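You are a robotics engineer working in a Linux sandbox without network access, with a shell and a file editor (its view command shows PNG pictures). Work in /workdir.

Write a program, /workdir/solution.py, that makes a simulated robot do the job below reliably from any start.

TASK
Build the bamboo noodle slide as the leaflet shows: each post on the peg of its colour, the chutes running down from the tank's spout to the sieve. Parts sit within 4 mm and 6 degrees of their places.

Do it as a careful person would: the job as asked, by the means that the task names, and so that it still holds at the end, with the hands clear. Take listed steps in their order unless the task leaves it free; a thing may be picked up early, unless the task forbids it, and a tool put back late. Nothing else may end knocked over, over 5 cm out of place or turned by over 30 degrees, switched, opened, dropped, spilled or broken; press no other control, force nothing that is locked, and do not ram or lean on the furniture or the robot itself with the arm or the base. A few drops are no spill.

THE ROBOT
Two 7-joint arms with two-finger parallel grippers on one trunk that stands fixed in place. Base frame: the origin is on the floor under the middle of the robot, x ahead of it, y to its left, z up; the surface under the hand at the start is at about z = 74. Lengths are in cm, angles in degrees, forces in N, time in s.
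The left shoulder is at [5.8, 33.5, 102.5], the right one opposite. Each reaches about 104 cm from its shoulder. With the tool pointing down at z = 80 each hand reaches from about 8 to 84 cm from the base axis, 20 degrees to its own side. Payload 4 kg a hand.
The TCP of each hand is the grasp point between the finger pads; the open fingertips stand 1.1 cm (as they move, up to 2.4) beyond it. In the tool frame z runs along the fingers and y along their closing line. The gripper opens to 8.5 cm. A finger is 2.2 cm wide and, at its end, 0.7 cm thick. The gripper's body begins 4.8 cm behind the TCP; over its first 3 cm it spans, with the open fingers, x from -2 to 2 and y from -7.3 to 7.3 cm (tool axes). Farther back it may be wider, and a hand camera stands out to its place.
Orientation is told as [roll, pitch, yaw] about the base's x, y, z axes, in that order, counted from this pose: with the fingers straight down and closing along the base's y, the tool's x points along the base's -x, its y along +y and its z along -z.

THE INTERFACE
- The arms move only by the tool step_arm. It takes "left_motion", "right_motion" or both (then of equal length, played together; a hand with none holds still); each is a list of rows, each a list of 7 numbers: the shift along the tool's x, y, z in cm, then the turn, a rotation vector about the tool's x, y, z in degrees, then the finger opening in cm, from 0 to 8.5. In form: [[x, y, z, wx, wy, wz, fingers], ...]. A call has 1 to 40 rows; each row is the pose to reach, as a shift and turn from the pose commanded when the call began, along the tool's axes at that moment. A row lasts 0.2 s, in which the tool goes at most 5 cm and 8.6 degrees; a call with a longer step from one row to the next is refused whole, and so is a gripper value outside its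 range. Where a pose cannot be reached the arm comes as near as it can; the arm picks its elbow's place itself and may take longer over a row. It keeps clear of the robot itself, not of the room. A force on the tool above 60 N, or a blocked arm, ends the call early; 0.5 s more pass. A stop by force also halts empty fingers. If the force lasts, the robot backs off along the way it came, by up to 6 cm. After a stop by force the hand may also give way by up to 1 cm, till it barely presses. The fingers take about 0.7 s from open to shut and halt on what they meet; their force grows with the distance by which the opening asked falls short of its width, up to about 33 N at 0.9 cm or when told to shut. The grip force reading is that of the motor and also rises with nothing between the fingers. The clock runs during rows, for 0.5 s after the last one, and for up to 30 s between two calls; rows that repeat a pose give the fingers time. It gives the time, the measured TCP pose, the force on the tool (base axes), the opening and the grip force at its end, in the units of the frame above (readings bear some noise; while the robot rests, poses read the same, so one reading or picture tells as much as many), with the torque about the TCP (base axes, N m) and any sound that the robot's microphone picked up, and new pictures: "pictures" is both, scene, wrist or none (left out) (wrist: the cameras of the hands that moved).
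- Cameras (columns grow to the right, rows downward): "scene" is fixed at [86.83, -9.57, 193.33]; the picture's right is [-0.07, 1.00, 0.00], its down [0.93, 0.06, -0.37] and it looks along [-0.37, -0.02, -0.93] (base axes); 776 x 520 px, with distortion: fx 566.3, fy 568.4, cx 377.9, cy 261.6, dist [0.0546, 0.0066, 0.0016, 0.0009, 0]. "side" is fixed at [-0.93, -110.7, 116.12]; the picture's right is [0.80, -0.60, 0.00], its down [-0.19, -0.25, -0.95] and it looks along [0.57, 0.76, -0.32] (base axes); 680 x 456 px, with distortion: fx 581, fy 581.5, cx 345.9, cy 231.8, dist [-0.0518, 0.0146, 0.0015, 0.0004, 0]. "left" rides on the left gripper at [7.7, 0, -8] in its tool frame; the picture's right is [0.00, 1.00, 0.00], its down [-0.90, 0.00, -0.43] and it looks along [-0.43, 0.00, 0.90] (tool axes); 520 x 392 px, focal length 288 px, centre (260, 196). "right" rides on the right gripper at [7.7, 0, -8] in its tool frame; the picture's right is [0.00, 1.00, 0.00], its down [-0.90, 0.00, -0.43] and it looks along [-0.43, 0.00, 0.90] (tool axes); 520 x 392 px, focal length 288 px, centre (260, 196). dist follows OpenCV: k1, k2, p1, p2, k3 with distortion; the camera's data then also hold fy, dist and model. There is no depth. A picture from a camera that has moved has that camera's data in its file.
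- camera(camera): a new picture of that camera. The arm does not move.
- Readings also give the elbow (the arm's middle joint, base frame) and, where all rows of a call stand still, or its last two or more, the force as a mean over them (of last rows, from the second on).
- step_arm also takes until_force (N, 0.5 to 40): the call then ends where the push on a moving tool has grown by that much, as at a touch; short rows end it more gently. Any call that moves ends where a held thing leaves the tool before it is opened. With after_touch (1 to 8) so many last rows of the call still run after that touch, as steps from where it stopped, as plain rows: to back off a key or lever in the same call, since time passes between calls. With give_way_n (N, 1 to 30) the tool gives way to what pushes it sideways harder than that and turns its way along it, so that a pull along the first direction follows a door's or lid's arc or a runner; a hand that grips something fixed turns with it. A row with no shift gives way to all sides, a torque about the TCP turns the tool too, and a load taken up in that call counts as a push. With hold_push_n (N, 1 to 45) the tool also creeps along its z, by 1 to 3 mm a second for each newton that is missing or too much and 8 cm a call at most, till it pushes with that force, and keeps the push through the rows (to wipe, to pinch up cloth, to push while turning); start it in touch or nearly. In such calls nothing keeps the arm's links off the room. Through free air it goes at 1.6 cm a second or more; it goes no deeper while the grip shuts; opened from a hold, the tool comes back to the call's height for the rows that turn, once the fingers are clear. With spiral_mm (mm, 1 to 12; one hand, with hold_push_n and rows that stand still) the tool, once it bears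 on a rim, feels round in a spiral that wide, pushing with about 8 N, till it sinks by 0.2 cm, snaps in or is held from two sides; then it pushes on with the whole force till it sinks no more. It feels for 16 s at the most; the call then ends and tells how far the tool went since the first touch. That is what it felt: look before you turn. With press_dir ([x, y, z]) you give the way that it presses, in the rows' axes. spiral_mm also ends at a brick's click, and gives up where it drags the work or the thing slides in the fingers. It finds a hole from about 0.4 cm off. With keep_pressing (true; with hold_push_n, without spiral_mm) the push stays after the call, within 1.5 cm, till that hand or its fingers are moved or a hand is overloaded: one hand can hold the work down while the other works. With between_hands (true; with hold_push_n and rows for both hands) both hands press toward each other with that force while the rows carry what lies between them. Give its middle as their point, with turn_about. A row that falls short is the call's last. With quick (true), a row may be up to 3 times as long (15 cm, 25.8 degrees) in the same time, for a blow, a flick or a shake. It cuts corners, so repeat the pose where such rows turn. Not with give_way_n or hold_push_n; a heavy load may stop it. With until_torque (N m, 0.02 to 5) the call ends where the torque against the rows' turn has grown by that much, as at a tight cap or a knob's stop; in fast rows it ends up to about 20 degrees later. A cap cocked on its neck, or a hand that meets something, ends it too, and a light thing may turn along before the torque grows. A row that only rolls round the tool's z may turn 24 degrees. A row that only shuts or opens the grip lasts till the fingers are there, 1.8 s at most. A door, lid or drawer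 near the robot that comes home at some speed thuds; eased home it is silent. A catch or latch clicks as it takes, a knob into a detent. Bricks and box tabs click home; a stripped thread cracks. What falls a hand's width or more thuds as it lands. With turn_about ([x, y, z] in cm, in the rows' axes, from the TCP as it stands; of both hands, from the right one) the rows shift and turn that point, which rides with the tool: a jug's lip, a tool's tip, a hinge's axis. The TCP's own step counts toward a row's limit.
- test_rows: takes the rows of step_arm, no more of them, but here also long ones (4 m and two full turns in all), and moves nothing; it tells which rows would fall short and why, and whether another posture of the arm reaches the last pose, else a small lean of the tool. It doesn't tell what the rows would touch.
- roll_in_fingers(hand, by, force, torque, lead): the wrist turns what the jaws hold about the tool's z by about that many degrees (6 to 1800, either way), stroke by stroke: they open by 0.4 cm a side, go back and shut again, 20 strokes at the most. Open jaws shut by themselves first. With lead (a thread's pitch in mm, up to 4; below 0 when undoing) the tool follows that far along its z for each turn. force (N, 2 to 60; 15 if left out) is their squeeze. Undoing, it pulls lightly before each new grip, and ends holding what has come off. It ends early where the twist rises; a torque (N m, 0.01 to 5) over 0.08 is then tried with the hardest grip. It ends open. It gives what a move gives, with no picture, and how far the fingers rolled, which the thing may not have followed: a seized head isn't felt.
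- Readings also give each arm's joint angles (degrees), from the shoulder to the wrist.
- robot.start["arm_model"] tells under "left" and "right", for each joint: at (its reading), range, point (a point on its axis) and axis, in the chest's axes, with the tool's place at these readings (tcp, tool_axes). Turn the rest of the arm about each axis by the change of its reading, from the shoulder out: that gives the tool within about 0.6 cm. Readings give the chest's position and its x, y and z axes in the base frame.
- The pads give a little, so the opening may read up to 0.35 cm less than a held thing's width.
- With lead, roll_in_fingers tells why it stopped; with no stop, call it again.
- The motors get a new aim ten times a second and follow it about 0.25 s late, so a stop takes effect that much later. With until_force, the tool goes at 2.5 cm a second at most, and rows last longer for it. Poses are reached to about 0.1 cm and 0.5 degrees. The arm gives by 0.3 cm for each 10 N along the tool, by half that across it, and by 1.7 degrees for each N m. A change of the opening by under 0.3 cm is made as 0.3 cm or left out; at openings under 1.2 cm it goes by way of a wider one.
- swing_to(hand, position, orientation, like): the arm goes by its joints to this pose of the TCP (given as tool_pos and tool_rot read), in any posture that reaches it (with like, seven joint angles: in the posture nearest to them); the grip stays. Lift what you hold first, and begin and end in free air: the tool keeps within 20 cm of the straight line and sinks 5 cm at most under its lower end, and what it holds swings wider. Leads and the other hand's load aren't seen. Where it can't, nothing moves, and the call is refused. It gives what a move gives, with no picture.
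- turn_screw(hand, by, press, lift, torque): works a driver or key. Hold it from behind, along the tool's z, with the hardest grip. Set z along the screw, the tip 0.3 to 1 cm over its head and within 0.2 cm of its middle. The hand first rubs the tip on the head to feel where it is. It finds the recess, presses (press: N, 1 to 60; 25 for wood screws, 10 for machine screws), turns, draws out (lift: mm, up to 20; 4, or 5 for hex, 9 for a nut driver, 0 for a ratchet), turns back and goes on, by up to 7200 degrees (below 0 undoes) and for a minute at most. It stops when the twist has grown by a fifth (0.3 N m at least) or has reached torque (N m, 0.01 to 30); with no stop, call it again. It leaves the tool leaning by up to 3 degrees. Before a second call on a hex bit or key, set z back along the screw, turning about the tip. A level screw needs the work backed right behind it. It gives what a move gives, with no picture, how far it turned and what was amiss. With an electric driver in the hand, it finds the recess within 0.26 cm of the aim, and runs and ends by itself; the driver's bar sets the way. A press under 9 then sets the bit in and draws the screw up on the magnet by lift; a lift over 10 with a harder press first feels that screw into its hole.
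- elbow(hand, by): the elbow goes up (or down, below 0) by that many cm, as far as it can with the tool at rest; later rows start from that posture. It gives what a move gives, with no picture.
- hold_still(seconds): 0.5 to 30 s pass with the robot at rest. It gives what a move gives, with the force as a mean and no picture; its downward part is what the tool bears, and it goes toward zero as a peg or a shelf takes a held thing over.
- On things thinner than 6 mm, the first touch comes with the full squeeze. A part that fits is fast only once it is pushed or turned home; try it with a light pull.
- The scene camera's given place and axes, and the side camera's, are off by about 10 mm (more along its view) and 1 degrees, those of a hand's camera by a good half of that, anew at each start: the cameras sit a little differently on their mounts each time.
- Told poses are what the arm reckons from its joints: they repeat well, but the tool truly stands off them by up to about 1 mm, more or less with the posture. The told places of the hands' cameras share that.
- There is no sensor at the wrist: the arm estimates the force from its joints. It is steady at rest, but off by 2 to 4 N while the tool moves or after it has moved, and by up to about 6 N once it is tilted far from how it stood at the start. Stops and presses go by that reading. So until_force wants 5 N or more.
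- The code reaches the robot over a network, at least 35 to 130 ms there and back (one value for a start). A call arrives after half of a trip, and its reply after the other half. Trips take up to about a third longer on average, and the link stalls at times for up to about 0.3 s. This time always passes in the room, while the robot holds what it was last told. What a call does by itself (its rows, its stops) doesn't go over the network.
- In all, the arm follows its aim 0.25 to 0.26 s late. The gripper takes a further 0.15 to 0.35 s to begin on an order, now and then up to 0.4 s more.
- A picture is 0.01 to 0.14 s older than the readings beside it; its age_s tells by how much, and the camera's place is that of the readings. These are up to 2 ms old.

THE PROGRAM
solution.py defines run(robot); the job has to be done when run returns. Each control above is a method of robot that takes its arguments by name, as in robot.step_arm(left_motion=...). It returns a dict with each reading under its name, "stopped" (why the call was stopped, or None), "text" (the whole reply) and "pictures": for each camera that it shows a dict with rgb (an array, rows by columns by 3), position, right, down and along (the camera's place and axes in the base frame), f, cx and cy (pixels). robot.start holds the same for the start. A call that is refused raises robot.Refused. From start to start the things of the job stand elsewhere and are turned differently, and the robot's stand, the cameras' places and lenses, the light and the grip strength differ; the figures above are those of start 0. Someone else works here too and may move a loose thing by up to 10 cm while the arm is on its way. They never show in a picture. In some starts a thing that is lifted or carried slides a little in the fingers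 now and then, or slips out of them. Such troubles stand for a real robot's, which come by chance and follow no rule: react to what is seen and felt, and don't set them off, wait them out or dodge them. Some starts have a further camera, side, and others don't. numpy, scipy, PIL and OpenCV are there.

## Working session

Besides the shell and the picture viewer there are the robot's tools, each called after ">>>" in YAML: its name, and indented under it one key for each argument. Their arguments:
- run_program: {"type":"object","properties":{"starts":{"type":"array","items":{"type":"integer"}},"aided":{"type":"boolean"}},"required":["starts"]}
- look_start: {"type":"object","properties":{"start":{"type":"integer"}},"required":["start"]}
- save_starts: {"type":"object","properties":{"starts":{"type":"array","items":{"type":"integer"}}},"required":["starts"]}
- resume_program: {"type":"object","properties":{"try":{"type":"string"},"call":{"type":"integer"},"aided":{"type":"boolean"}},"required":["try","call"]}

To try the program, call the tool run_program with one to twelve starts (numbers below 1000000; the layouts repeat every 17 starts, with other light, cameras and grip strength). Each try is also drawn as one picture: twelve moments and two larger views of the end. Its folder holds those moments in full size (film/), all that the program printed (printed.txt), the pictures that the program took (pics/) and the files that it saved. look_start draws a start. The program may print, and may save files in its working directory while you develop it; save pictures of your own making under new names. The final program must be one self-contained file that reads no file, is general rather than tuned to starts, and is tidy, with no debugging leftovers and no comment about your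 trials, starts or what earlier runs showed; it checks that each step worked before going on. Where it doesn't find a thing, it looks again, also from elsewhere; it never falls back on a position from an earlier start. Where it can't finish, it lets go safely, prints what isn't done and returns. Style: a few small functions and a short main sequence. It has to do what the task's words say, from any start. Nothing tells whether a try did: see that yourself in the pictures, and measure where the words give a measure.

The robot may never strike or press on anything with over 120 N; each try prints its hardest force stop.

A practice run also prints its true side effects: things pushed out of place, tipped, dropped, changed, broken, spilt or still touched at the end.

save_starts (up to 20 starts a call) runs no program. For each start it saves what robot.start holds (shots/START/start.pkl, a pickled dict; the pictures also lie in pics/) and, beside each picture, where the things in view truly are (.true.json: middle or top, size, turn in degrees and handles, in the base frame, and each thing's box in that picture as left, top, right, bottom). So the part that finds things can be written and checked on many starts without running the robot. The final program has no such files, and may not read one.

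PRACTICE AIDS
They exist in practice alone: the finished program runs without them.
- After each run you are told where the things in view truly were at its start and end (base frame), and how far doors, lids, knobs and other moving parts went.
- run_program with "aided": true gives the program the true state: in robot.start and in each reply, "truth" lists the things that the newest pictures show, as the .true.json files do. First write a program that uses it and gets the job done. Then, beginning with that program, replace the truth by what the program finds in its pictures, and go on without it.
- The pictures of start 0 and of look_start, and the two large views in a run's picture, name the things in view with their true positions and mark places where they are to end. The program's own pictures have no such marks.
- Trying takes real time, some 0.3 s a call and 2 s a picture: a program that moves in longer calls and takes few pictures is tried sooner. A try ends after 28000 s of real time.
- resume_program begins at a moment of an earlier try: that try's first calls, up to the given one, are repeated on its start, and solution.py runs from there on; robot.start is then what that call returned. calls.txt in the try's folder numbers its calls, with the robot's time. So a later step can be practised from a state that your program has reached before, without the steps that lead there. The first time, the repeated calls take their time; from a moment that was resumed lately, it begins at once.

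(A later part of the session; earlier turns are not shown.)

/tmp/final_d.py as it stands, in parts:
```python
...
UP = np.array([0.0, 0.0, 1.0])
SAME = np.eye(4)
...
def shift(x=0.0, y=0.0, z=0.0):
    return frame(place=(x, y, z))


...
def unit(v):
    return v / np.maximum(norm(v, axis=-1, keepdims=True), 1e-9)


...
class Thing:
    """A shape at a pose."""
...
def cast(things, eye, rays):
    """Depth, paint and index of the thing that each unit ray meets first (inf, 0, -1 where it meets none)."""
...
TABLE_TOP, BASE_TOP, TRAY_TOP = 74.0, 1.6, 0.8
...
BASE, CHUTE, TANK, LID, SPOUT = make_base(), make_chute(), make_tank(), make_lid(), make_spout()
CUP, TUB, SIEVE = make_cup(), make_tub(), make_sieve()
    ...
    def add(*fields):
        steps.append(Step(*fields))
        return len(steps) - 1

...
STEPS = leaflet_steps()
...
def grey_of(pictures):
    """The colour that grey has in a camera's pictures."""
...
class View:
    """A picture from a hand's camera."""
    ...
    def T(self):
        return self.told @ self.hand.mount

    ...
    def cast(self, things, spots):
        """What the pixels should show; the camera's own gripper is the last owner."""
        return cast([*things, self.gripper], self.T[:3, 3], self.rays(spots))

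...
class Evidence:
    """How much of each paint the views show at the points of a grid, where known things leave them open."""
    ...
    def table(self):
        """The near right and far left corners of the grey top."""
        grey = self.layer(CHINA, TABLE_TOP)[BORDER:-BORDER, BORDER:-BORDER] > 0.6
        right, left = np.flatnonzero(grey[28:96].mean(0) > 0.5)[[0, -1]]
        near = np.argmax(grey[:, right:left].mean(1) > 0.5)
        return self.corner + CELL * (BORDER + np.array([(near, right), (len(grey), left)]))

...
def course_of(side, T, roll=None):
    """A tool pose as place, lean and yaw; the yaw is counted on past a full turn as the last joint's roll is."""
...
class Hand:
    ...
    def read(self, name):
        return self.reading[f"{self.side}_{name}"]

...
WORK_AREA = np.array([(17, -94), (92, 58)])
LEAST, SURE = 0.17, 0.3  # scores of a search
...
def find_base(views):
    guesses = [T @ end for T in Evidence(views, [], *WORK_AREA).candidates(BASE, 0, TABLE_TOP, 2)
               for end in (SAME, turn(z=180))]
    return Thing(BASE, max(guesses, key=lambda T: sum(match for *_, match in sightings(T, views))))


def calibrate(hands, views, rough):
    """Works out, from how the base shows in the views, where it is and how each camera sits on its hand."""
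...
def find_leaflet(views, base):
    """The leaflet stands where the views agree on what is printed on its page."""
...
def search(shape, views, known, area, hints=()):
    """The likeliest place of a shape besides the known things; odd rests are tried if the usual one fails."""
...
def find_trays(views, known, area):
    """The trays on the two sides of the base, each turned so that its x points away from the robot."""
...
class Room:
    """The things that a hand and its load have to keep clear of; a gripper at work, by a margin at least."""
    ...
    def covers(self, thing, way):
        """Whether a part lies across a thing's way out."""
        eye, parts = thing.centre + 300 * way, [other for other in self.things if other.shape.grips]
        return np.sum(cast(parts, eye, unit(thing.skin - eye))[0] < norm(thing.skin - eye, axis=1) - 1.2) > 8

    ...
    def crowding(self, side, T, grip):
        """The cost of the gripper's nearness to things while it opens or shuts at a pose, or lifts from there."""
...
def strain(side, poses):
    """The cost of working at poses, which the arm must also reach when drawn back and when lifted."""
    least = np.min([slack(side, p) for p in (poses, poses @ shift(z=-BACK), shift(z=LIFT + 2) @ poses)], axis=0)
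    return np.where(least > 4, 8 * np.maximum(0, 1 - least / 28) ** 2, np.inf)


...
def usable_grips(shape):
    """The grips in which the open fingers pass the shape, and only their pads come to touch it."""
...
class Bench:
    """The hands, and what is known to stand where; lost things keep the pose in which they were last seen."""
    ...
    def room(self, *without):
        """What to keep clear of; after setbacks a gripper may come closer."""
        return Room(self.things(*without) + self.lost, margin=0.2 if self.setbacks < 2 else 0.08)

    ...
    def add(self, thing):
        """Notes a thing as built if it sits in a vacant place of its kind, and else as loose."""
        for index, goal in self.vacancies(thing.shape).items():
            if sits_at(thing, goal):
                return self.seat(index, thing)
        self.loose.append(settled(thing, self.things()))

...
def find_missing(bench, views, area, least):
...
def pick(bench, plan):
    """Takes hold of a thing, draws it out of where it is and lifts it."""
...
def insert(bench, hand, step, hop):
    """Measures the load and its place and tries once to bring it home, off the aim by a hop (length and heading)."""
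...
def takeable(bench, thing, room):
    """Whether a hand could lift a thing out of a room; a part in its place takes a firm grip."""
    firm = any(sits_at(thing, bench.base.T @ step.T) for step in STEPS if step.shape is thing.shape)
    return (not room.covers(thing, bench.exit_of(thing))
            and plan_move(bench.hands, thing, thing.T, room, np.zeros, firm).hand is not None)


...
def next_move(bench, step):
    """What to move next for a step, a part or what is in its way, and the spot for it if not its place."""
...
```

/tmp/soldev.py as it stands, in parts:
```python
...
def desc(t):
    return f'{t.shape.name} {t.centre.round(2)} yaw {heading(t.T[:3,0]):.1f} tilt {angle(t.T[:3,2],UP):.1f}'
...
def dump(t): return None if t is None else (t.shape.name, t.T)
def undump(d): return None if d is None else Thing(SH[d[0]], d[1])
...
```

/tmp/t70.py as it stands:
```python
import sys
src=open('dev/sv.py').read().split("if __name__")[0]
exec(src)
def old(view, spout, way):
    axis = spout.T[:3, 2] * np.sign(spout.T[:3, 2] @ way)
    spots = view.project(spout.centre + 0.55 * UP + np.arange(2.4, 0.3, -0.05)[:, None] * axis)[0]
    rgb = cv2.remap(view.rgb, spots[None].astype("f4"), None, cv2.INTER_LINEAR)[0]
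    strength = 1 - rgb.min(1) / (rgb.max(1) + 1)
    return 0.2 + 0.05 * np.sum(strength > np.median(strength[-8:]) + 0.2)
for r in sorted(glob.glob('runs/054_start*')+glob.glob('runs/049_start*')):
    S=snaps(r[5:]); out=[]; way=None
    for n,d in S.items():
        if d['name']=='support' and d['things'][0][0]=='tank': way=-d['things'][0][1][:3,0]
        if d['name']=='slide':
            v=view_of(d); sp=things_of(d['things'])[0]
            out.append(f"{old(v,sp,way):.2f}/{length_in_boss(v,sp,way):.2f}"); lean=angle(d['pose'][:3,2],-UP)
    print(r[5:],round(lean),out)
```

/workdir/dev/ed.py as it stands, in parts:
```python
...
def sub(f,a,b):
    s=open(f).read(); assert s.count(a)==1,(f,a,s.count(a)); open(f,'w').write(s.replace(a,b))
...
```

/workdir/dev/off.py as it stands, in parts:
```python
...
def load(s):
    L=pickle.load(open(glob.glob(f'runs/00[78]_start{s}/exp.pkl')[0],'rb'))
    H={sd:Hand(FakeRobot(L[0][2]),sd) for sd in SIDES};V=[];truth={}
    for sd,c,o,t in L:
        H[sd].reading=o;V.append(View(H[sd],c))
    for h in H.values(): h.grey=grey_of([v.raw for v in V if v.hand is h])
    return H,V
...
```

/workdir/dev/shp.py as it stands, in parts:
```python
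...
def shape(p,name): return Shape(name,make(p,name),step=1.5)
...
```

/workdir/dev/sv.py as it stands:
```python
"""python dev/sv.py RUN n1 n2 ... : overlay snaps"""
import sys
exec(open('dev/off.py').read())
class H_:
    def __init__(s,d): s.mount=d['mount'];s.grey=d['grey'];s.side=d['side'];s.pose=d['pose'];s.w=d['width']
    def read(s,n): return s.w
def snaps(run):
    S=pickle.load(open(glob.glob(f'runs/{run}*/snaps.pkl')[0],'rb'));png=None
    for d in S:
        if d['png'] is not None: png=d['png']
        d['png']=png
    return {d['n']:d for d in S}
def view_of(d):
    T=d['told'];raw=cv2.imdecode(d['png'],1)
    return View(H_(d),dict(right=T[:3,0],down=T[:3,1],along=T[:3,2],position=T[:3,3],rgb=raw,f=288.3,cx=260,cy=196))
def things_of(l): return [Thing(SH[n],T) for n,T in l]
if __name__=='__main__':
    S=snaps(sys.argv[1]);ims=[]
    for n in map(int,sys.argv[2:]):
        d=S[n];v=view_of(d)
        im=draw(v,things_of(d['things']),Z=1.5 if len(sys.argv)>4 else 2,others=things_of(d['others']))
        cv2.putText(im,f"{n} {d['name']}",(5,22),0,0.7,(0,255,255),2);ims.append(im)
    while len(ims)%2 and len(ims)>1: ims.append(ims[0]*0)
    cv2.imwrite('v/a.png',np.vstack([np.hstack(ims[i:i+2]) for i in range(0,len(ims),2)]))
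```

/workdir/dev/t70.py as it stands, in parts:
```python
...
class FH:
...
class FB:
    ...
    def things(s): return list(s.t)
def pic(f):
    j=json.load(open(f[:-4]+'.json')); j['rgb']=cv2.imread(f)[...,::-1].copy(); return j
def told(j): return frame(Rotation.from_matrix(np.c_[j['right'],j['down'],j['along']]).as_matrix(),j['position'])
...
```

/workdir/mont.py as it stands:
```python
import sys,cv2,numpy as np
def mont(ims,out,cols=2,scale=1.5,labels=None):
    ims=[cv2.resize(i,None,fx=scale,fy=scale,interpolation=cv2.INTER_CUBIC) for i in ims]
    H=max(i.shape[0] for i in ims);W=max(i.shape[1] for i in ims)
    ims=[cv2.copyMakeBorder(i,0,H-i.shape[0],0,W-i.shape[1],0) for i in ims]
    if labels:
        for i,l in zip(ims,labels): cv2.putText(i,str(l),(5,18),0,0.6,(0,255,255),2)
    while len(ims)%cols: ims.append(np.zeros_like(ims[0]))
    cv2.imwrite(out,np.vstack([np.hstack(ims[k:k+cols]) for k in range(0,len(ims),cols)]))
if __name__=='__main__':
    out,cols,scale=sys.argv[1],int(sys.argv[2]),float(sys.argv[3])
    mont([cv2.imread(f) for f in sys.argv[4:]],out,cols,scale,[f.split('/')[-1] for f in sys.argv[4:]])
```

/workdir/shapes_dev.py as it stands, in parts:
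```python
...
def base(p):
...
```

View /workdir/v/ends.png

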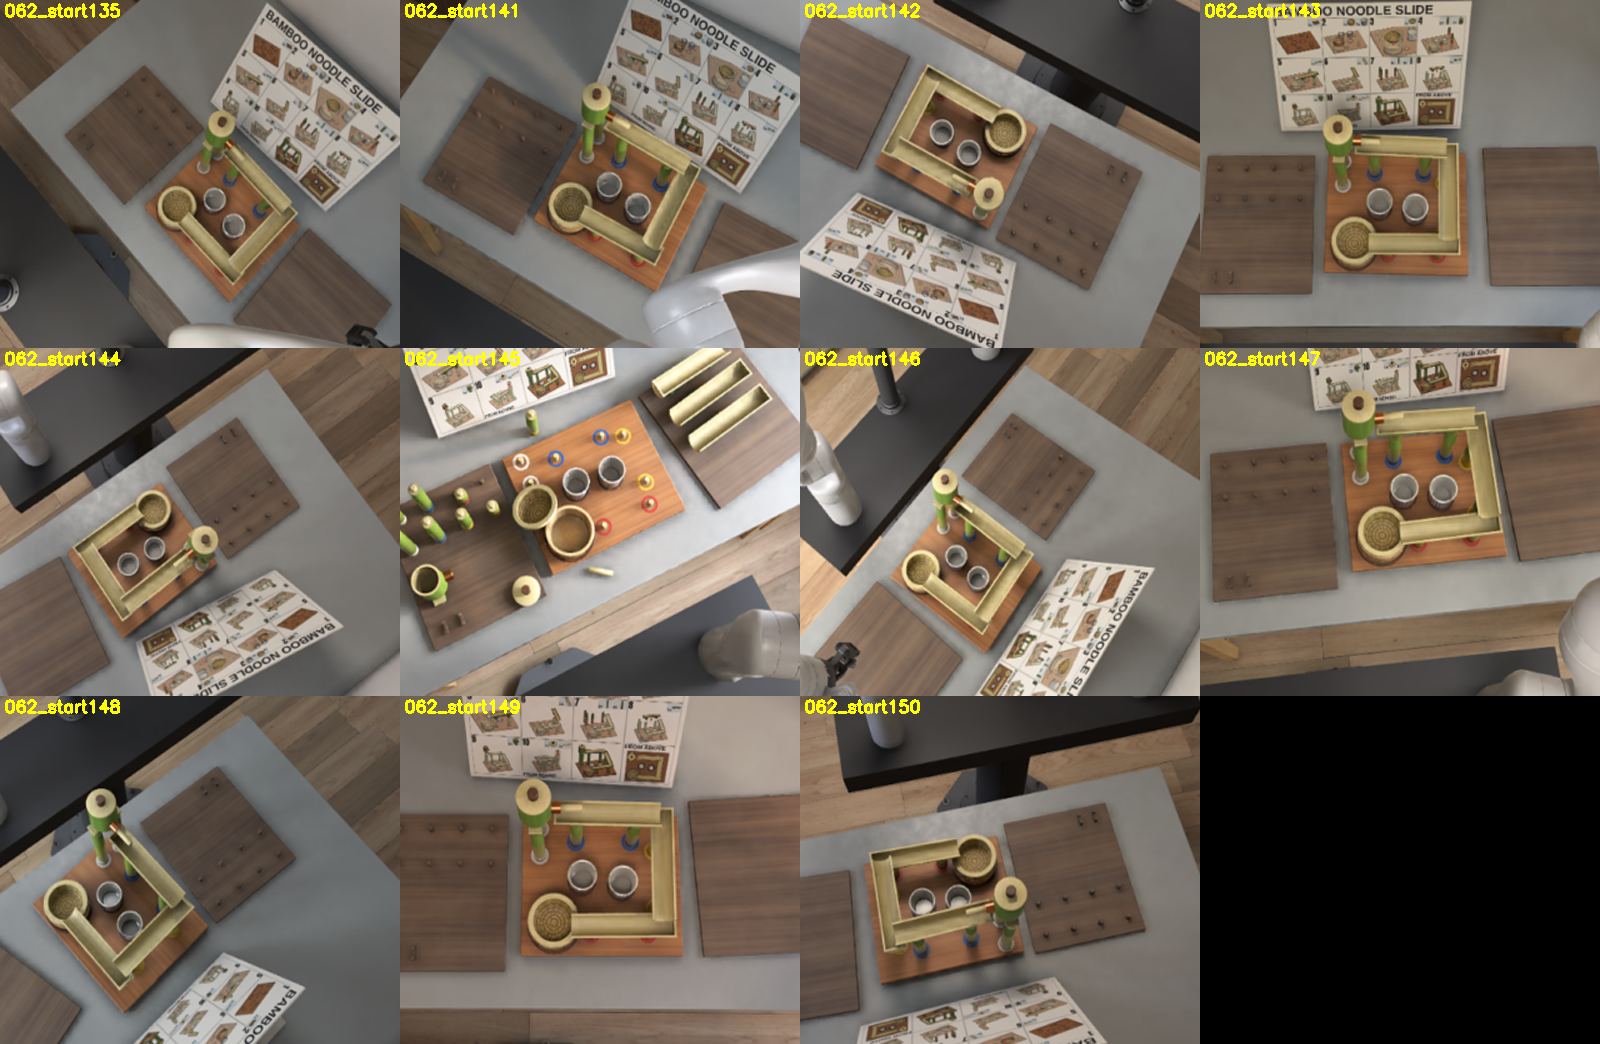

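View /workdir/v/a.png

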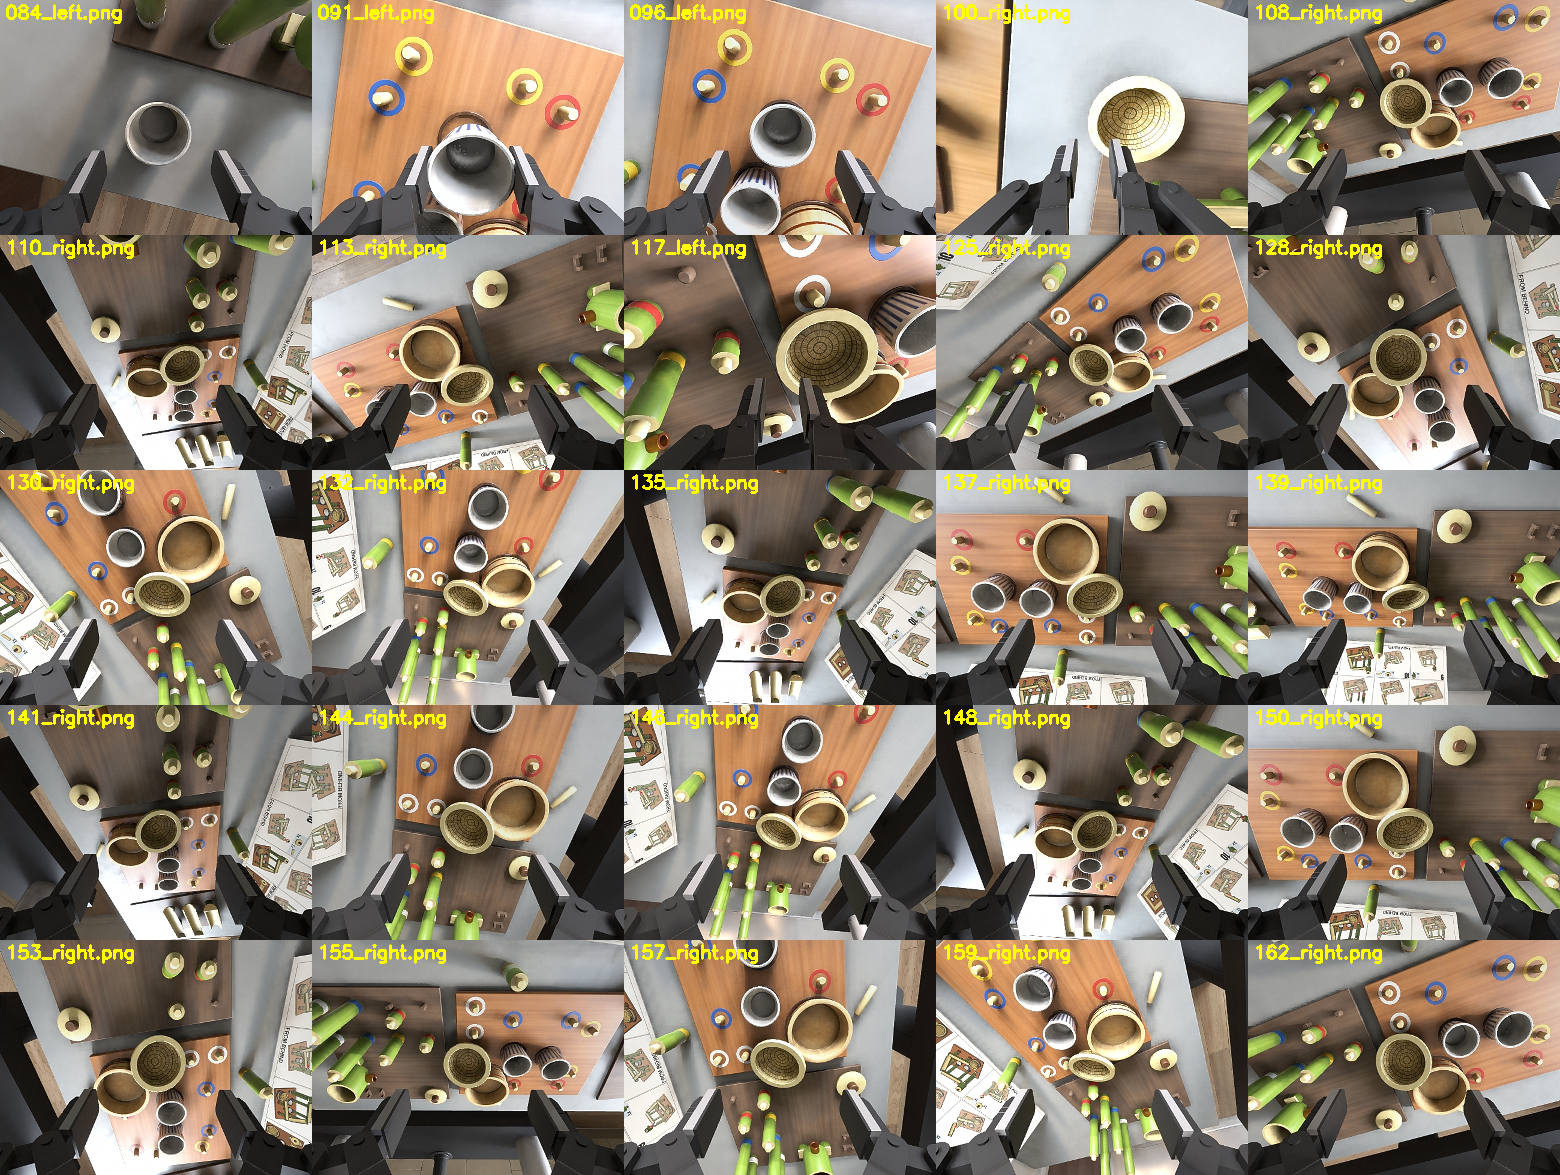

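```bash
cd /workdir; sed -n '/^def grips/,/^def make_base/p' src/*.py | head -60; sed -n '/^def make_sieve/,/^def make_c/p;/^def make_tub/,/^$/p' src/b_parts.py; sed -n '/^class Room/,/^def route/p' src/f_plan.py | head -150; grep -n -A22 "^def plan_move" src/f_plan.py
```

```text
def grips(contact, width, bites, tilts=(0, 15, 30, 45, 60), flips=(0,), gap=0.9, cost=0.0, firm=True):
    """Tool poses that close along the y of a contact frame, from above it or tilted about that y.

    A bite is how far the fingertips reach past the contact. Grips that aren't firm serve only to set a part down.
    """
    return [Grip(contact @ turn(y=tilt) @ turn(z=flip) @ FINGERS_DOWN @ shift(z=bite - fingertips(width)), width,
                 min(width + 2 * gap * share, 8.5), cost + rank + (tilt / 25) ** 2 + 3 * (1 - share), firm)
            for (rank, bite), tilt, flip, share
            in itertools.product(enumerate(bites), sorted({*tilts, *-np.array(tilts)}), flips, (1, 0.5))]


RAKE = Grip(FINGERS_DOWN @ shift(z=-fingertips(3.2)), 3.2, 3.2, 0, False)
PINCH = Grip(FINGERS_DOWN @ shift(z=-fingertips(1.2)), 0.6, 1.5, 0, False)


def make_base():
def make_tub():
    profile = [(0, 0, WOOD), (4.66, 0, WOOD + FACE), (5.01, 4.1, WOOD), (4.38, 4.1, WOOD + FACE), (4.1, 0.7, WOOD),
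               (0, 0.7)]
    wall = grips(shift(0, 4.55, 3.1) @ turn(x=-4.7), 0.93, (1.4,), (0, 15, 30), (0, 180))
    return Shape("tub", [Lathe(SAME, profile)], [(0, 0), (180, 0)], SPINS, wall)

def make_sieve():
    profile = [(0, 0, WOOD), (3.1, 0, WOOD), (4.1, 2.38, PALE), (4.78, 2.38, PALE), (4.78, 3.13, PALE),
               (3.84, 3.13, WOOD), (2.8, 0.4, WOOD), (0, 0.4)]
    flange = grips(shift(0, 4.28, 2.8), 1.05, (0.17,), (0, 15), (0, 180), gap=0.7)
    return Shape("sieve", [Lathe(SAME, profile)], [(0, 0), (180, 0)], SPINS, flange)


def make_tray(name, size, studs=()):
    solids = [Box(shift(z=TRAY_TOP / 2), (*size, TRAY_TOP), BROWN)]
    solids += [Box(shift(x, y, TRAY_TOP + h / 2), (long, wide, h), BROWN) for x, y, long, wide, h in studs]
    return Shape(name, solids, step=0.5)


def make_gripper(width):
    """The fingers and palm as their own camera sees them, a little enlarged."""
    def link(a, b, thick, wide):
        a, b = np.array(a), np.array(b)
        return shift(0, *(a + b) / 2) @ turn(x=-heading((b - a)[::-1])), (wide, thick, norm(b - a) + thick * 0.6)

    y, tip = width / 2, fingertips(width)
    bend = np.arccos((y - 0.57) / 5.75) - np.radians(56.8)
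    finger = [(shift(0, y + 0.7, tip - 1.8), (2.6, 1.6, 4.0)), (shift(0, y + 1.55, tip - 4.8), (3.3, 3.2, 2.4)),
              link((1.32, -7.75), (y + 0.75, tip - 4.45), 1.6, 4.2),
              link((y + 2.4, tip - 5.1), (3.06 + 3.17 * np.cos(bend), -8.35 + 3.17 * np.sin(bend)), 1.7, 3.1)]
    boxes = [Box(side @ T, size, BLACK) for T, size in finger for side in (SAME, turn(z=180))]
    return Shape("gripper", boxes + [Box(shift(z=-7.7), (4.3, 7.8, 6.2), BLACK)], step=4)


BASE, CHUTE, TANK, LID, SPOUT = make_base(), make_chute(), make_tank(), make_lid(), make_spout()
CUP, TUB, SIEVE = make_cup(), make_tub(), make_sieve()
POSTS = {band: make_post(f"{name} post", band)
         for name, band in (("white", WHITE), ("blue", BLUE), ("yellow", YELLOW), ("red", RED))}
STUDS = [(x, y, 0.8, 0.8, 1.1) for x in (5, 11.8) for y in (-9.3, -3.1, 3.1, 9.3)]
TRAYS = [make_tray("post tray", (30, 25), STUDS + [(-11.9, y, 2.5, 0.5, 0.8) for y in (5.3, 8.9)]),
         make_tray("chute tray", (30, 26))]
BED = shift(z=4.27) @ turn(y=4) @ shift(z=-1.14)  # the middle of a spout that lies halfway down a chute
IN_SIEVE = [shift(z=1) @ turn(z=yaw) @ turn(y=90) for yaw in range(0, 180, 15)]  # how the spout may lie there
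PAGE = turn(y=30)
LEAFLET = Shape("leaflet", [Box(PAGE @ shift(0.1, 0, 15.6), (0.2, 42, 30), WHITE)], step=0.7)

# A step puts a shape at a pose on the base. It goes in along a way for a depth; its anchors are the points of
# earlier steps' parts that carry it, and it follows them by a share of their offset.
Step = namedtuple("Step", "shape T depth anchors way share", defaults=((), -UP, 1))


def leaflet_steps():
    """The steps in the leaflet's order."""
    def add(*fields):
        steps.append(Step(*fields))
        return len(steps) - 1

    def stand(band):
        return [(add(POSTS[band], shift(*peg, BASE_TOP), 1.8), (0, 0, POST_HEIGHTS[band] + 0.8)) for peg in PEGS[band]]

    def bridge(shape, band, tops, yaw):
        T = shift(*np.mean(PEGS[band], axis=0), BASE_TOP + POST_HEIGHTS[band]) @ turn(z=yaw)
        return add(shape, T, 1.0, tops)

    steps = []
    tub = add(TUB, shift(*TUB_RING, BASE_TOP), 0.3)
    for ring in CUP_RINGS:
        add(CUP, shift(*ring, BASE_TOP), 0.3)
    add(SIEVE, steps[tub].T @ shift(z=1.78), 2.4, [(tub, (0, 0, 4.1))], -UP, 0.5)
    red, yellow = stand(RED), stand(YELLOW)
    bridge(CHUTE, RED, red, 180)
    bridge(CHUTE, YELLOW, yellow, -90)
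    blue, white = stand(BLUE), stand(WHITE)
    bridge(CHUTE, BLUE, blue, 0)
    tank = bridge(TANK, WHITE, white, 0)
    add(LID, steps[tank].T @ shift(z=7.4), 0.6, [(tank, (0, 0, 8))])
    add(SPOUT, steps[tank].T @ shift(5.6, 0, SPOUT_HEIGHT) @ turn(y=90), 1.5,
        [(tank, (x, 0, SPOUT_HEIGHT)) for x in (3, 4.5)], (-1, 0, 0))
    return steps


STEPS = leaflet_steps()
class Room:
    """The things that a hand and its load have to keep clear of; a gripper at work, by a margin at least."""

    def __init__(self, things, margin=0.2):
        self.things, self.margin = things, margin
        points = np.vstack([thing.skin for thing in things])
        self.points = points[points[:, 2] > ground(points, things, 0.1) + 0.1]
        self.tree, self.costs = cKDTree(self.points), {}

    def height(self, points):
        return np.min(points[:, 2] - ground(points, self.things, 0.3))

    def distance(self, points, reach):
        return self.tree.query(points, distance_upper_bound=reach)[0].min()

    def covers(self, thing, way):
        """Whether a part lies across a thing's way out."""
        eye, parts = thing.centre + 300 * way, [other for other in self.things if other.shape.grips]
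        return np.sum(cast(parts, eye, unit(thing.skin - eye))[0] < norm(thing.skin - eye, axis=1) - 1.2) > 8

    def gaps(self, side, T, boxes, load=None):
        """How far an arm with its tool at a pose, and its load, stay from the things and from the ground."""
        corners = np.vstack([np.c_[boxes[:, x], y * boxes[:, 3], boxes[:, 4]] for x in (0, 1) for y in (-1, 1)])
        _, _, (elbow,), (wrist,) = posture(side, T[None])
        arm = np.linspace(wrist, elbow, 8)
        aside = min(box_gap(boxes, moved(inv(T), self.points)), self.distance(arm, 12) - 7)
        above = min(self.height(moved(T, corners)), self.height(arm) - 7)
        if load is not None:
            skin = moved(T @ load.T, load.shape.skin[::4])
            aside, above = min(aside, self.distance(skin, 3)), min(above, self.height(skin))
        return aside, above

    def crowding(self, side, T, grip):
        """The cost of the gripper's nearness to things while it opens or shuts at a pose, or lifts from there."""
        aside, above = self.gaps(side, T, gripper_boxes(grip.width, grip.opening))
        if aside < self.margin or above < 0.6 * self.margin:
            return np.inf
        if T[2, 2] > -0.99:
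            lifted = [self.gaps(side, shift(z=z) @ T, gripper_boxes(grip.width, grip.width))[0] for z in (2.5, 6)]
            aside = min(aside, *lifted)
        return 8 * max(0, 1 - aside / 1.3) ** 2 if aside >= self.margin else np.inf

    def cheapest(self, side, poses, costs, grip, bound=np.inf):
        """Of poses with costs of their own, the one that costs least with its crowding, if under a bound."""
        best = None
        for index in np.argsort(costs):
            if costs[index] >= bound:
                break
            key = side, poses[index].tobytes(), grip.opening
            if key not in self.costs:
                self.costs[key] = self.crowding(side, poses[index], grip)
            cost = costs[index] + self.costs[key]
            if cost < bound:
                bound, best = cost, poses[index]
        return (np.inf if best is None else bound), best


def strain(side, poses):
    """The cost of working at poses, which the arm must also reach when drawn back and when lifted."""
    least = np.min([slack(side, p) for p in (poses, poses @ shift(z=-BACK), shift(z=LIFT + 2) @ poses)], axis=0)
    return np.where(least > 4, 8 * np.maximum(0, 1 - least / 28) ** 2, np.inf)


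@lru_cache
def usable_grips(shape):
    """The grips in which the open fingers pass the shape, and only their pads come to touch it."""
    def usable(grip):
        skin = moved(inv(grip.T), shape.skin)
        return (box_gap(gripper_boxes(grip.opening, grip.opening)[:2], skin) > 0
                and box_gap(gripper_boxes(grip.width + 0.5, grip.width)[2:], skin) > 0.25)

    return list(filter(usable, shape.grips))


def plan_move(hands, thing, goal, room, whim, firm=True, bound=np.inf):
    """The cheapest way to take a thing to a goal in one grip; whims are random costs that vary a second try."""
    grips, best = [grip for grip in usable_grips(thing.shape) if grip.firm or not firm], NO_PLAN
    tools = thing.shape.spins[None] @ np.array([grip.T for grip in grips])[:, None]
    for hand in hands:
        picks, places = thing.T @ tools, goal @ tools
        pick_costs, place_costs = strain(hand.side, picks) + whim(picks.shape[:2]), strain(hand.side, places)
        own = np.array([grip.cost for grip in grips]) + whim(len(grips))
        floors = own + pick_costs.min(1) + place_costs.min(1)
        for k in np.argsort(floors):
            spare = min(bound, best.cost) - own[k]
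            if floors[k] >= spare + own[k]:
                break
            first, pick = room.cheapest(hand.side, picks[k], pick_costs[k], grips[k], spare - place_costs[k].min())
            if pick is not None:
                second, place = room.cheapest(hand.side, places[k], place_costs[k], grips[k], spare - first)
                if place is not None:
                    best = Plan(own[k] + first + second, hand, thing, grips[k], pick, place)
    return best


def free_spots(shape, rest, room, area, near):
    """Poses for a resting shape on level ground; first the roomy ones clear of the base, central and near a point."""
    (edge, right), (_, left) = area
    flat, base, spots = cKDTree(room.points[:, :2]), cKDTree(room.things[0].skin[:, :2]), []
    yaws = (0,) if shape.is_round and abs(rest[2, 2]) > 0.99 else range(0, 360, 45)
    for x, y, yaw in itertools.product(np.arange(edge + 5, 75, 2.0), np.arange(right + 8, left - 8, 2.0), yaws):
        spot = shift(x, y) @ turn(z=yaw) @ rest
        foot = moved(spot, shape.skin[::9])
        space = min(flat.query(foot[:, :2], distance_upper_bound=7)[0].min(), 6, foot[:, 0].min() - edge)
        if space > 2:
            heights = ground(np.vstack([foot + (a, b, 0) for a in (-1, 1) for b in (-1, 1)]), room.things, 0)
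            if np.ptp(heights) == 0 and heights[0] < TABLE_TOP + BASE_TOP - 0.1:
                space += min(base.query(foot[:, :2])[0].min(), 11) / 2
                cost = abs(x - 48) / 10 + np.hypot(x - near[0], y - near[1]) / 12 - space
                spots.append((cost, shift(z=heights[0]) @ spot))
    return [spot for _, spot in sorted(spots, key=lambda pair: pair[0])]


def within_reach(side, courses, wanted):
    """The courses, each moved toward or away from the shoulder as little as it takes to have the wanted slack."""
    out = courses[:, :2] - shoulder(side)[:2]
    way = np.c_[unit(out) * np.sign(48 - norm(out, axis=1, keepdims=True)), np.zeros((len(out), 4))]
    tries = courses[:, None] + np.arange(0, 20, 0.5)[:, None] * way[:, None]
    good = slack(side, poses_of(tries)) >= wanted
    return tries[np.arange(len(tries)), good.argmax(1)] if good.any(1).all() else None


def high_route(hand, goal):
    """Three legs to a high pose that keep above anything that may stand on the table."""
    start, end = hand.course, course_of(hand.side, goal)
    raised = np.r_[start[:2], max(start[2], CRUISE - 2), start[3:]]
    return [start, raised], [raised, end], [end, end]


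def humped(path, clear):
    """A path with heights as low as are clear; it climbs ahead of what is in its way and has no dips."""
    def rising(courses):
        height = min(path[[0, -1], 2])
        for course in courses:
            while height < CRUISE + 20 and not clear(np.r_[course[:2], height, course[3:]][None]):
                height += 1.5
            yield height

    heights, stations = np.minimum([*rising(path)], [*rising(path[::-1])][::-1]), np.arange(len(path))
    heights[[0, -1]] = np.maximum(heights, path[:, 2])[[0, -1]]
    return np.c_[path[:, :2], (heights - 1.5 * np.abs(stations[:, None] - stations)).max(1), path[:, 3:]]


def bowed_paths(hand, path, clear, edge):
    """A path bowed this way and that, and humped; first where a load is low and far from the table's near edge."""
    def hazard(path):
        x, _, z, _ = (poses_of(path) @ [*(hand.load.centre if hand.load else (0, 0, 0)), 1]).T
        return np.mean(z + 0.6 * np.maximum(0, edge + 20 - x))

    arc = np.sin(np.linspace(0, np.pi, len(path)))[:, None] * np.eye(6)[0] * norm(path[-1, :2] - path[0, :2])
103:def plan_move(hands, thing, goal, room, whim, firm=True, bound=np.inf):
104-    """The cheapest way to take a thing to a goal in one grip; whims are random costs that vary a second try."""
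105-    grips, best = [grip for grip in usable_grips(thing.shape) if grip.firm or not firm], NO_PLAN
106-    tools = thing.shape.spins[None] @ np.array([grip.T for grip in grips])[:, None]
107-    for hand in hands:
108-        picks, places = thing.T @ tools, goal @ tools
109-        pick_costs, place_costs = strain(hand.side, picks) + whim(picks.shape[:2]), strain(hand.side, places)
110-        own = np.array([grip.cost for grip in grips]) + whim(len(grips))
111-        floors = own + pick_costs.min(1) + place_costs.min(1)
112-        for k in np.argsort(floors):
113-            spare = min(bound, best.cost) - own[k]
114-            if floors[k] >= spare + own[k]:
115-                break
116-            first, pick = room.cheapest(hand.side, picks[k], pick_costs[k], grips[k], spare - place_costs[k].min())
117-            if pick is not None:
118-                second, place = room.cheapest(hand.side, places[k], place_costs[k], grips[k], spare - first)
119-                if place is not None:
120-                    best = Plan(own[k] + first + second, hand, thing, grips[k], pick, place)
121-    return best
122-
123-
124-def free_spots(shape, rest, room, area, near):
125-    """Poses for a resting shape on level ground; first the roomy ones clear of the base, central and near a point."""
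```

```bash
cd /workdir; cat > dev/t75.py <<'E'
import sys; sys.path.insert(0,'dev')
from t70 import *
S.note=lambda *a:None; S.truth_near=lambda t:''
s=[x for x in pickle.load(open('runs/054_start105/snaps.pkl','rb')) if x['name']=='load'][-1]
camtool=inv(s['told'])@s['pose']; P='runs/062_start145/pics/'
fs=sorted(glob.glob(P+'*_right.png')+glob.glob(P+'*_left.png'))[2:]
H={}
for side in ('right','left'):
    H[side]=FH(SAME,grey_of([cv2.imread(f)[...,::-1] for f in fs[:13] if side in f]),8.5); H[side].side=side
def V(f):
    h=H['left' if 'left' in f else 'right']; j=pic(f); h.pose=told(j)@camtool; return View(h,j)
class R: start={}
b=Bench(R); views=[V(f) for f in fs[:17]]
b.base=calibrate(list(H.values()),views,find_base(views)); b.fixtures=[find_leaflet(views,b.base)]
b.area=Evidence(views,[b.base],*WORK_AREA).table(); b.fixtures+=find_trays(views,b.things(),b.area)
find_missing(b,views,b.area,LEAST)
b.loose=[t for t in b.loose if t.shape not in (TUB,CUP,SIEVE)]
for i in range(3): b.built[i]=Thing(STEPS[i].shape,b.base.T@STEPS[i].T)
out=dict(base=dump(b.base),area=b.area,fix=list(map(dump,b.fixtures)),loose=list(map(dump,b.loose)),built={k:dump(t) for k,t in b.built.items()},sv=[])
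for names in (('108','110','113'),('125','128','130'),('132','135','137'),('139','141','144'),('146','148','150'),('153','155','157')):
    vs=[V(P+n+'_right.png') for n in names]; m=np.array([44,-12.])
    hints=[Thing(SIEVE,shift(44,-12,TABLE_TOP))]+[undump(x) for x in out['sv'][-1:]]
    sc,t=search(SIEVE,vs,b.things(),np.array([m-20,m+20]),hints); print(names,round(sc,2),desc(t),t.T[:3,2]); out['sv'].append(dump(t))
pickle.dump(out,open('/tmp/s145.pkl','wb'))
E
time timeout 250 python dev/t75.py
```

```text
('108', '110', '113') 0.57 sieve [ 47.08 -11.23  77.95] yaw 178.7 tilt 15.8 [0.25 0.11 0.96]
('125', '128', '130') 0.56 sieve [ 46.3  -10.54  78.17] yaw 178.9 tilt 21.1 [0.32 0.17 0.93]
('132', '135', '137') 0.56 sieve [ 46.28 -10.52  78.19] yaw 178.5 tilt 21.4 [0.32 0.17 0.93]
('139', '141', '144') 0.52 sieve [ 46.29 -10.51  78.11] yaw 178.7 tilt 21.1 [0.32 0.16 0.93]
('146', '148', '150') 0.55 sieve [ 46.3  -10.51  78.18] yaw 178.0 tilt 21.3 [0.32 0.17 0.93]
('153', '155', '157') 0.56 sieve [ 46.31 -10.53  78.18] yaw 178.1 tilt 21.1 [0.32 0.17 0.93]
real	0m40.522s
user	0m54.936s
sys	0m0.381s
```

```bash
cd /workdir; cat > dev/t76.py <<'E'
import sys,time; sys.path.insert(0,'dev')
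from t70 import *
S.note=lambda *a:None
d=pickle.load(open('/tmp/s145.pkl','rb'))
class R: start={}
def bench(k,setbacks):
    b=Bench(R); b.base=undump(d['base']); b.area=d['area']; b.fixtures=list(map(undump,d['fix'])); b.loose=list(map(undump,d['loose']))
    b.built={i:undump(t) for i,t in d['built'].items()}; b.setbacks=setbacks; t=undump(d['sv'][k]); b.add(t); return b,b.loose[-1]
if __name__=='__main__':
  print([(round(g.cost,1),g.opening) for g in usable_grips(SIEVE)])
  for k,sb in ((0,1),(1,2),(2,4)):
    b,t=bench(k,sb); room=b.room(t)
    print(k,desc(t),'covers',room.covers(t,UP),'takeable',takeable(b,t,room),[ (desc(o)) for o in b.things(t) if o.shape.grips and Room([b.base,o]).covers(t,UP)])
    for h in b.hands:
        n=0;m=0
        for g in usable_grips(SIEVE):
            P=t.T@SIEVE.spins@g.T; c=strain(h.side,P); ok=np.isfinite(c); n+=ok.sum()
            m+=sum(np.isfinite(room.crowding(h.side,T,g)) for T in P[ok])
        print('  ',h.side,'reachable',n,'free',m)
    try:
        p,spot=next_move(b,STEPS[3]); print('  plan',p.hand.side,round(p.cost,1),desc(p.thing),spot is not None,course_of(p.hand.side,p.pick), 'contact',(inv(t.T)@p.pick)[:3,3],p.pick[:3,3],p.grip.opening)
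    except Trouble as e: print('  ',e)
E
time timeout 250 python dev/t76.py
```

```text
[(np.float64(0.4), 2.45), (np.float64(1.9), 1.75), (np.float64(0.4), 2.45), (np.float64(1.9), 1.75), (0.0, 2.45), (1.5, 1.75), (0.0, 2.45), (1.5, 1.75), (0.4, 2.45), (1.9, 1.75), (0.4, 2.45), (1.9, 1.75)]
0 sieve [ 47.08 -11.23  77.95] yaw 178.7 tilt 15.8 covers False takeable True []
   right reachable 268 free 210
   left reachable 218 free 172
  plan right 5.4 sieve [ 47.08 -11.23  77.95] yaw 178.7 tilt 15.8 False [ 45.02  -7.78  81.76  -6.16  14.52 224.53] contact [ 3.03 -3.03  5.08] [45.02 -7.78 81.76] 2.45
1 sieve [ 46.3  -10.54  78.18] yaw 178.9 tilt 21.1 covers True takeable False ['tub [ 39.21 -14.75  77.65] yaw -90.0 tilt 0.0']
   right reachable 266 free 242
   left reachable 226 free 206
   the sieve cannot be reached
2 sieve [ 46.28 -10.52  78.19] yaw 178.5 tilt 21.4 covers True takeable False ['tub [ 39.21 -14.75  77.65] yaw -90.0 tilt 0.0']
   right reachable 266 free 242
   left reachable 222 free 204
   the sieve cannot be reached
real	0m8.101s
user	0m8.047s
sys	0m0.252s
```

```bash
cd /workdir; sed -n 78,104p runs/062_start145/calls.txt | tr '\n' ';'; echo; cat > dev/t77.py <<'E'
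import sys; sys.path.insert(0,'dev')
from t76 import *
def count(room,thing,way,give):
    core=thing.skin+give*unit(thing.centre-thing.skin)
    eye,parts=thing.centre+300*way,[o for o in room.things if o.shape.grips]
    return int(np.sum(cast(parts,eye,unit(core-eye))[0]<norm(core-eye,axis=1)-1.2))
G=(0,0.2,0.3,0.4,0.5,0.7)
for k in range(6):
    b,t=bench(k,2); tub=b.built[0]
    print(k,'sieve',[count(b.room(t),t,UP,g) for g in G],'tub',[count(b.room(tub),tub,UP,g) for g in G])
al=[Thing(BASE,shift(z=74))]+[Thing(s.shape,shift(z=74)@s.T) for s in STEPS]
for t,s in zip(al[1:],STEPS):
    print(s.shape.name,[count(Room([o for o in al if o is not t]),t,-np.array(s.way,float),g) for g in G])
E
timeout 100 python dev/t77.py; grep -n "covers(" src/*.py | cut -c1-170; python mont.py v/a.png 2 1.5 runs/062_start145/pics/{117_left,128_right}.png
```

```text
78 221.5 s camera;79 224.3 s step_arm;80 225.5 s step_arm;81 227.2 s step_arm;82 234.7 s step_arm;83 239.0 s step_arm;84 239.2 s camera;85 243.3 s step_arm;86 243.4 s camera;87 247.6 s step_arm;88 249.2 s elbow;89 249.4 s camera;90 259.4 s step_arm;91 265.9 s step_arm;92 266.1 s camera;93 269.0 s step_arm;94 270.5 s step_arm;95 271.8 s step_arm;96 273.7 s step_arm;97 279.9 s step_arm;98 284.6 s step_arm;99 284.7 s camera;100 289.2 s step_arm;101 289.4 s camera;102 295.5 s step_arm;103 295.7 s camera;104 301.4 s step_arm;
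0 sieve [0, 0, 0, 0, 0, 0] tub [91, 72, 60, 42, 27, 0]
1 sieve [9, 1, 0, 0, 0, 0] tub [153, 111, 94, 87, 68, 26]
2 sieve [9, 1, 0, 0, 0, 0] tub [153, 111, 94, 87, 69, 26]
3 sieve [9, 1, 0, 0, 0, 0] tub [153, 111, 95, 87, 69, 26]
4 sieve [9, 0, 0, 0, 0, 0] tub [149, 107, 93, 86, 66, 24]
5 sieve [9, 1, 0, 0, 0, 0] tub [152, 108, 94, 86, 66, 26]
tub [1821, 2208, 2200, 2170, 2114, 1926]
cup [0, 0, 0, 0, 0, 0]
cup [0, 0, 0, 0, 0, 0]
sieve [108, 86, 77, 72, 61, 53]
red post [416, 416, 416, 416, 416, 416]
red post [405, 416, 416, 416, 416, 416]
yellow post [606, 606, 606, 606, 606, 606]
yellow post [595, 606, 606, 606, 606, 606]
chute [242, 245, 241, 255, 258, 240]
chute [246, 252, 241, 223, 215, 203]
blue post [777, 777, 777, 777, 777, 777]
blue post [766, 777, 777, 777, 777, 777]
white post [943, 946, 946, 946, 948, 948]
white post [943, 946, 946, 946, 948, 948]
chute [299, 295, 287, 285, 271, 261]
tank [1853, 1913, 1922, 1986, 2035, 2094]
lid [0, 0, 0, 0, 0, 0]
spout [0, 0, 0, 0, 0, 0]
src/f_plan.py:44:    def covers(self, thing, way):
src/h_task.py:281:    rooms = {thing: room for thing, room in rooms.items() if not room.covers(thing, bench.exit_of(thing))}
src/h_task.py:296:    return (not room.covers(thing, bench.exit_of(thing))
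```

View /workdir/v/a.png

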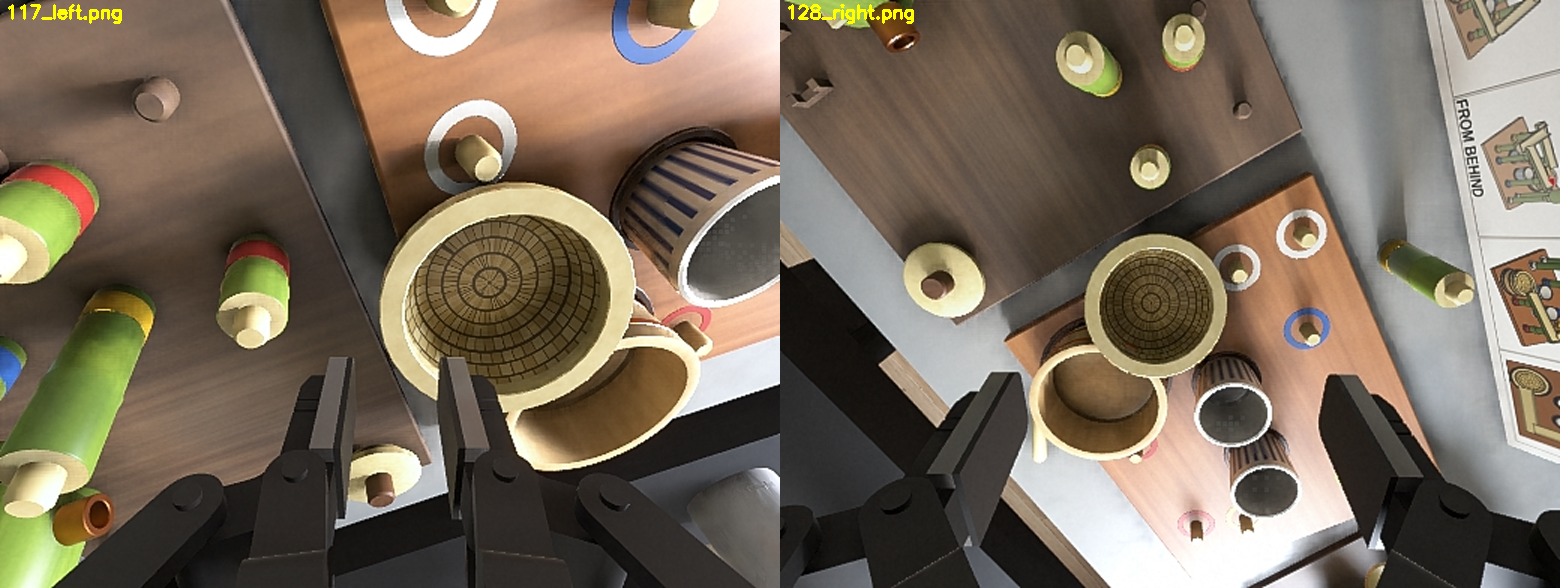

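```bash
cd /workdir; cp -r src /tmp/src_d; python - <<'E'
exec(open('dev/ed.py').read())
sub(F,'''"""Whether a part lies across a thing's way out."""''','''"""Whether a part lies across a thing's way out by more than the thing can brush past."""''')
sub(F,'''        return np.sum(cast(parts, eye, unit(thing.skin - eye))[0] < norm(thing.skin - eye, axis=1) - 1.2) > 8
''','''        core = thing.skin + 0.3 * unit(thing.centre - thing.skin)
        return np.sum(cast(parts, eye, unit(core - eye))[0] < norm(core - eye, axis=1) - 1.2) > 8
''')
E
grep -A3 "^def unit" src/a_geometry.py; cat src/*.py dev/tail.py > /tmp/soldev.py; timeout 200 python dev/t76.py; sh dev/mk.sh final; cp solution.py /tmp/final_e.py; python dev/unused.py; awk 'length>120' solution.py | wc -l; grep -c -E "DEV|note\(|snap\(" solution.py; diff /tmp/final_d.py solution.py
```

```text
def unit(v):
    return v / np.maximum(norm(v, axis=-1, keepdims=True), 1e-9)


[(np.float64(0.4), 2.45), (np.float64(1.9), 1.75), (np.float64(0.4), 2.45), (np.float64(1.9), 1.75), (0.0, 2.45), (1.5, 1.75), (0.0, 2.45), (1.5, 1.75), (0.4, 2.45), (1.9, 1.75), (0.4, 2.45), (1.9, 1.75)]
0 sieve [ 47.08 -11.23  77.95] yaw 178.7 tilt 15.8 covers False takeable True []
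   right reachable 268 free 210
   left reachable 218 free 172
  plan right 5.4 sieve [ 47.08 -11.23  77.95] yaw 178.7 tilt 15.8 False [ 45.02  -7.78  81.76  -6.16  14.52 224.53] contact [ 3.03 -3.03  5.08] [45.02 -7.78 81.76] 2.45
1 sieve [ 46.3  -10.54  78.18] yaw 178.9 tilt 21.1 covers False takeable True []
   right reachable 266 free 242
   left reachable 226 free 206
  plan right 6.1 sieve [ 46.3  -10.54  78.18] yaw 178.9 tilt 21.1 False [ 44.45  -6.91  81.94  -9.75  18.76 225.58] contact [ 3.03 -3.03  5.08] [44.45 -6.91 81.94] 2.45
2 sieve [ 46.28 -10.52  78.19] yaw 178.5 tilt 21.4 covers False takeable True []
   right reachable 266 free 242
   left reachable 222 free 204
  plan right 7.5 sieve [ 46.28 -10.52  78.19] yaw 178.5 tilt 21.4 False [ 44.46  -6.88  81.94  -9.77  19.   225.21] contact [ 3.03 -3.03  5.08] [44.46 -6.88 81.94] 2.45
2010 solution.py
unused local edges {'eye'}
undefined set()
longest functions [(19, 'peek'), (19, 'plan_move'), (22, 'next_move'), (28, 'leaflet_steps'), (28, 'route'), (33, 'fit')]
0
0
1104c1104
<         """Whether a part lies across a thing's way out."""
---
>         """Whether a part lies across a thing's way out by more than the thing can brush past."""
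1106c1106,1107
<         return np.sum(cast(parts, eye, unit(thing.skin - eye))[0] < norm(thing.skin - eye, axis=1) - 1.2) > 8
---
>         core = thing.skin + 0.3 * unit(thing.centre - thing.skin)
>         return np.sum(cast(parts, eye, unit(core - eye))[0] < norm(core - eye, axis=1) - 1.2) > 8
```

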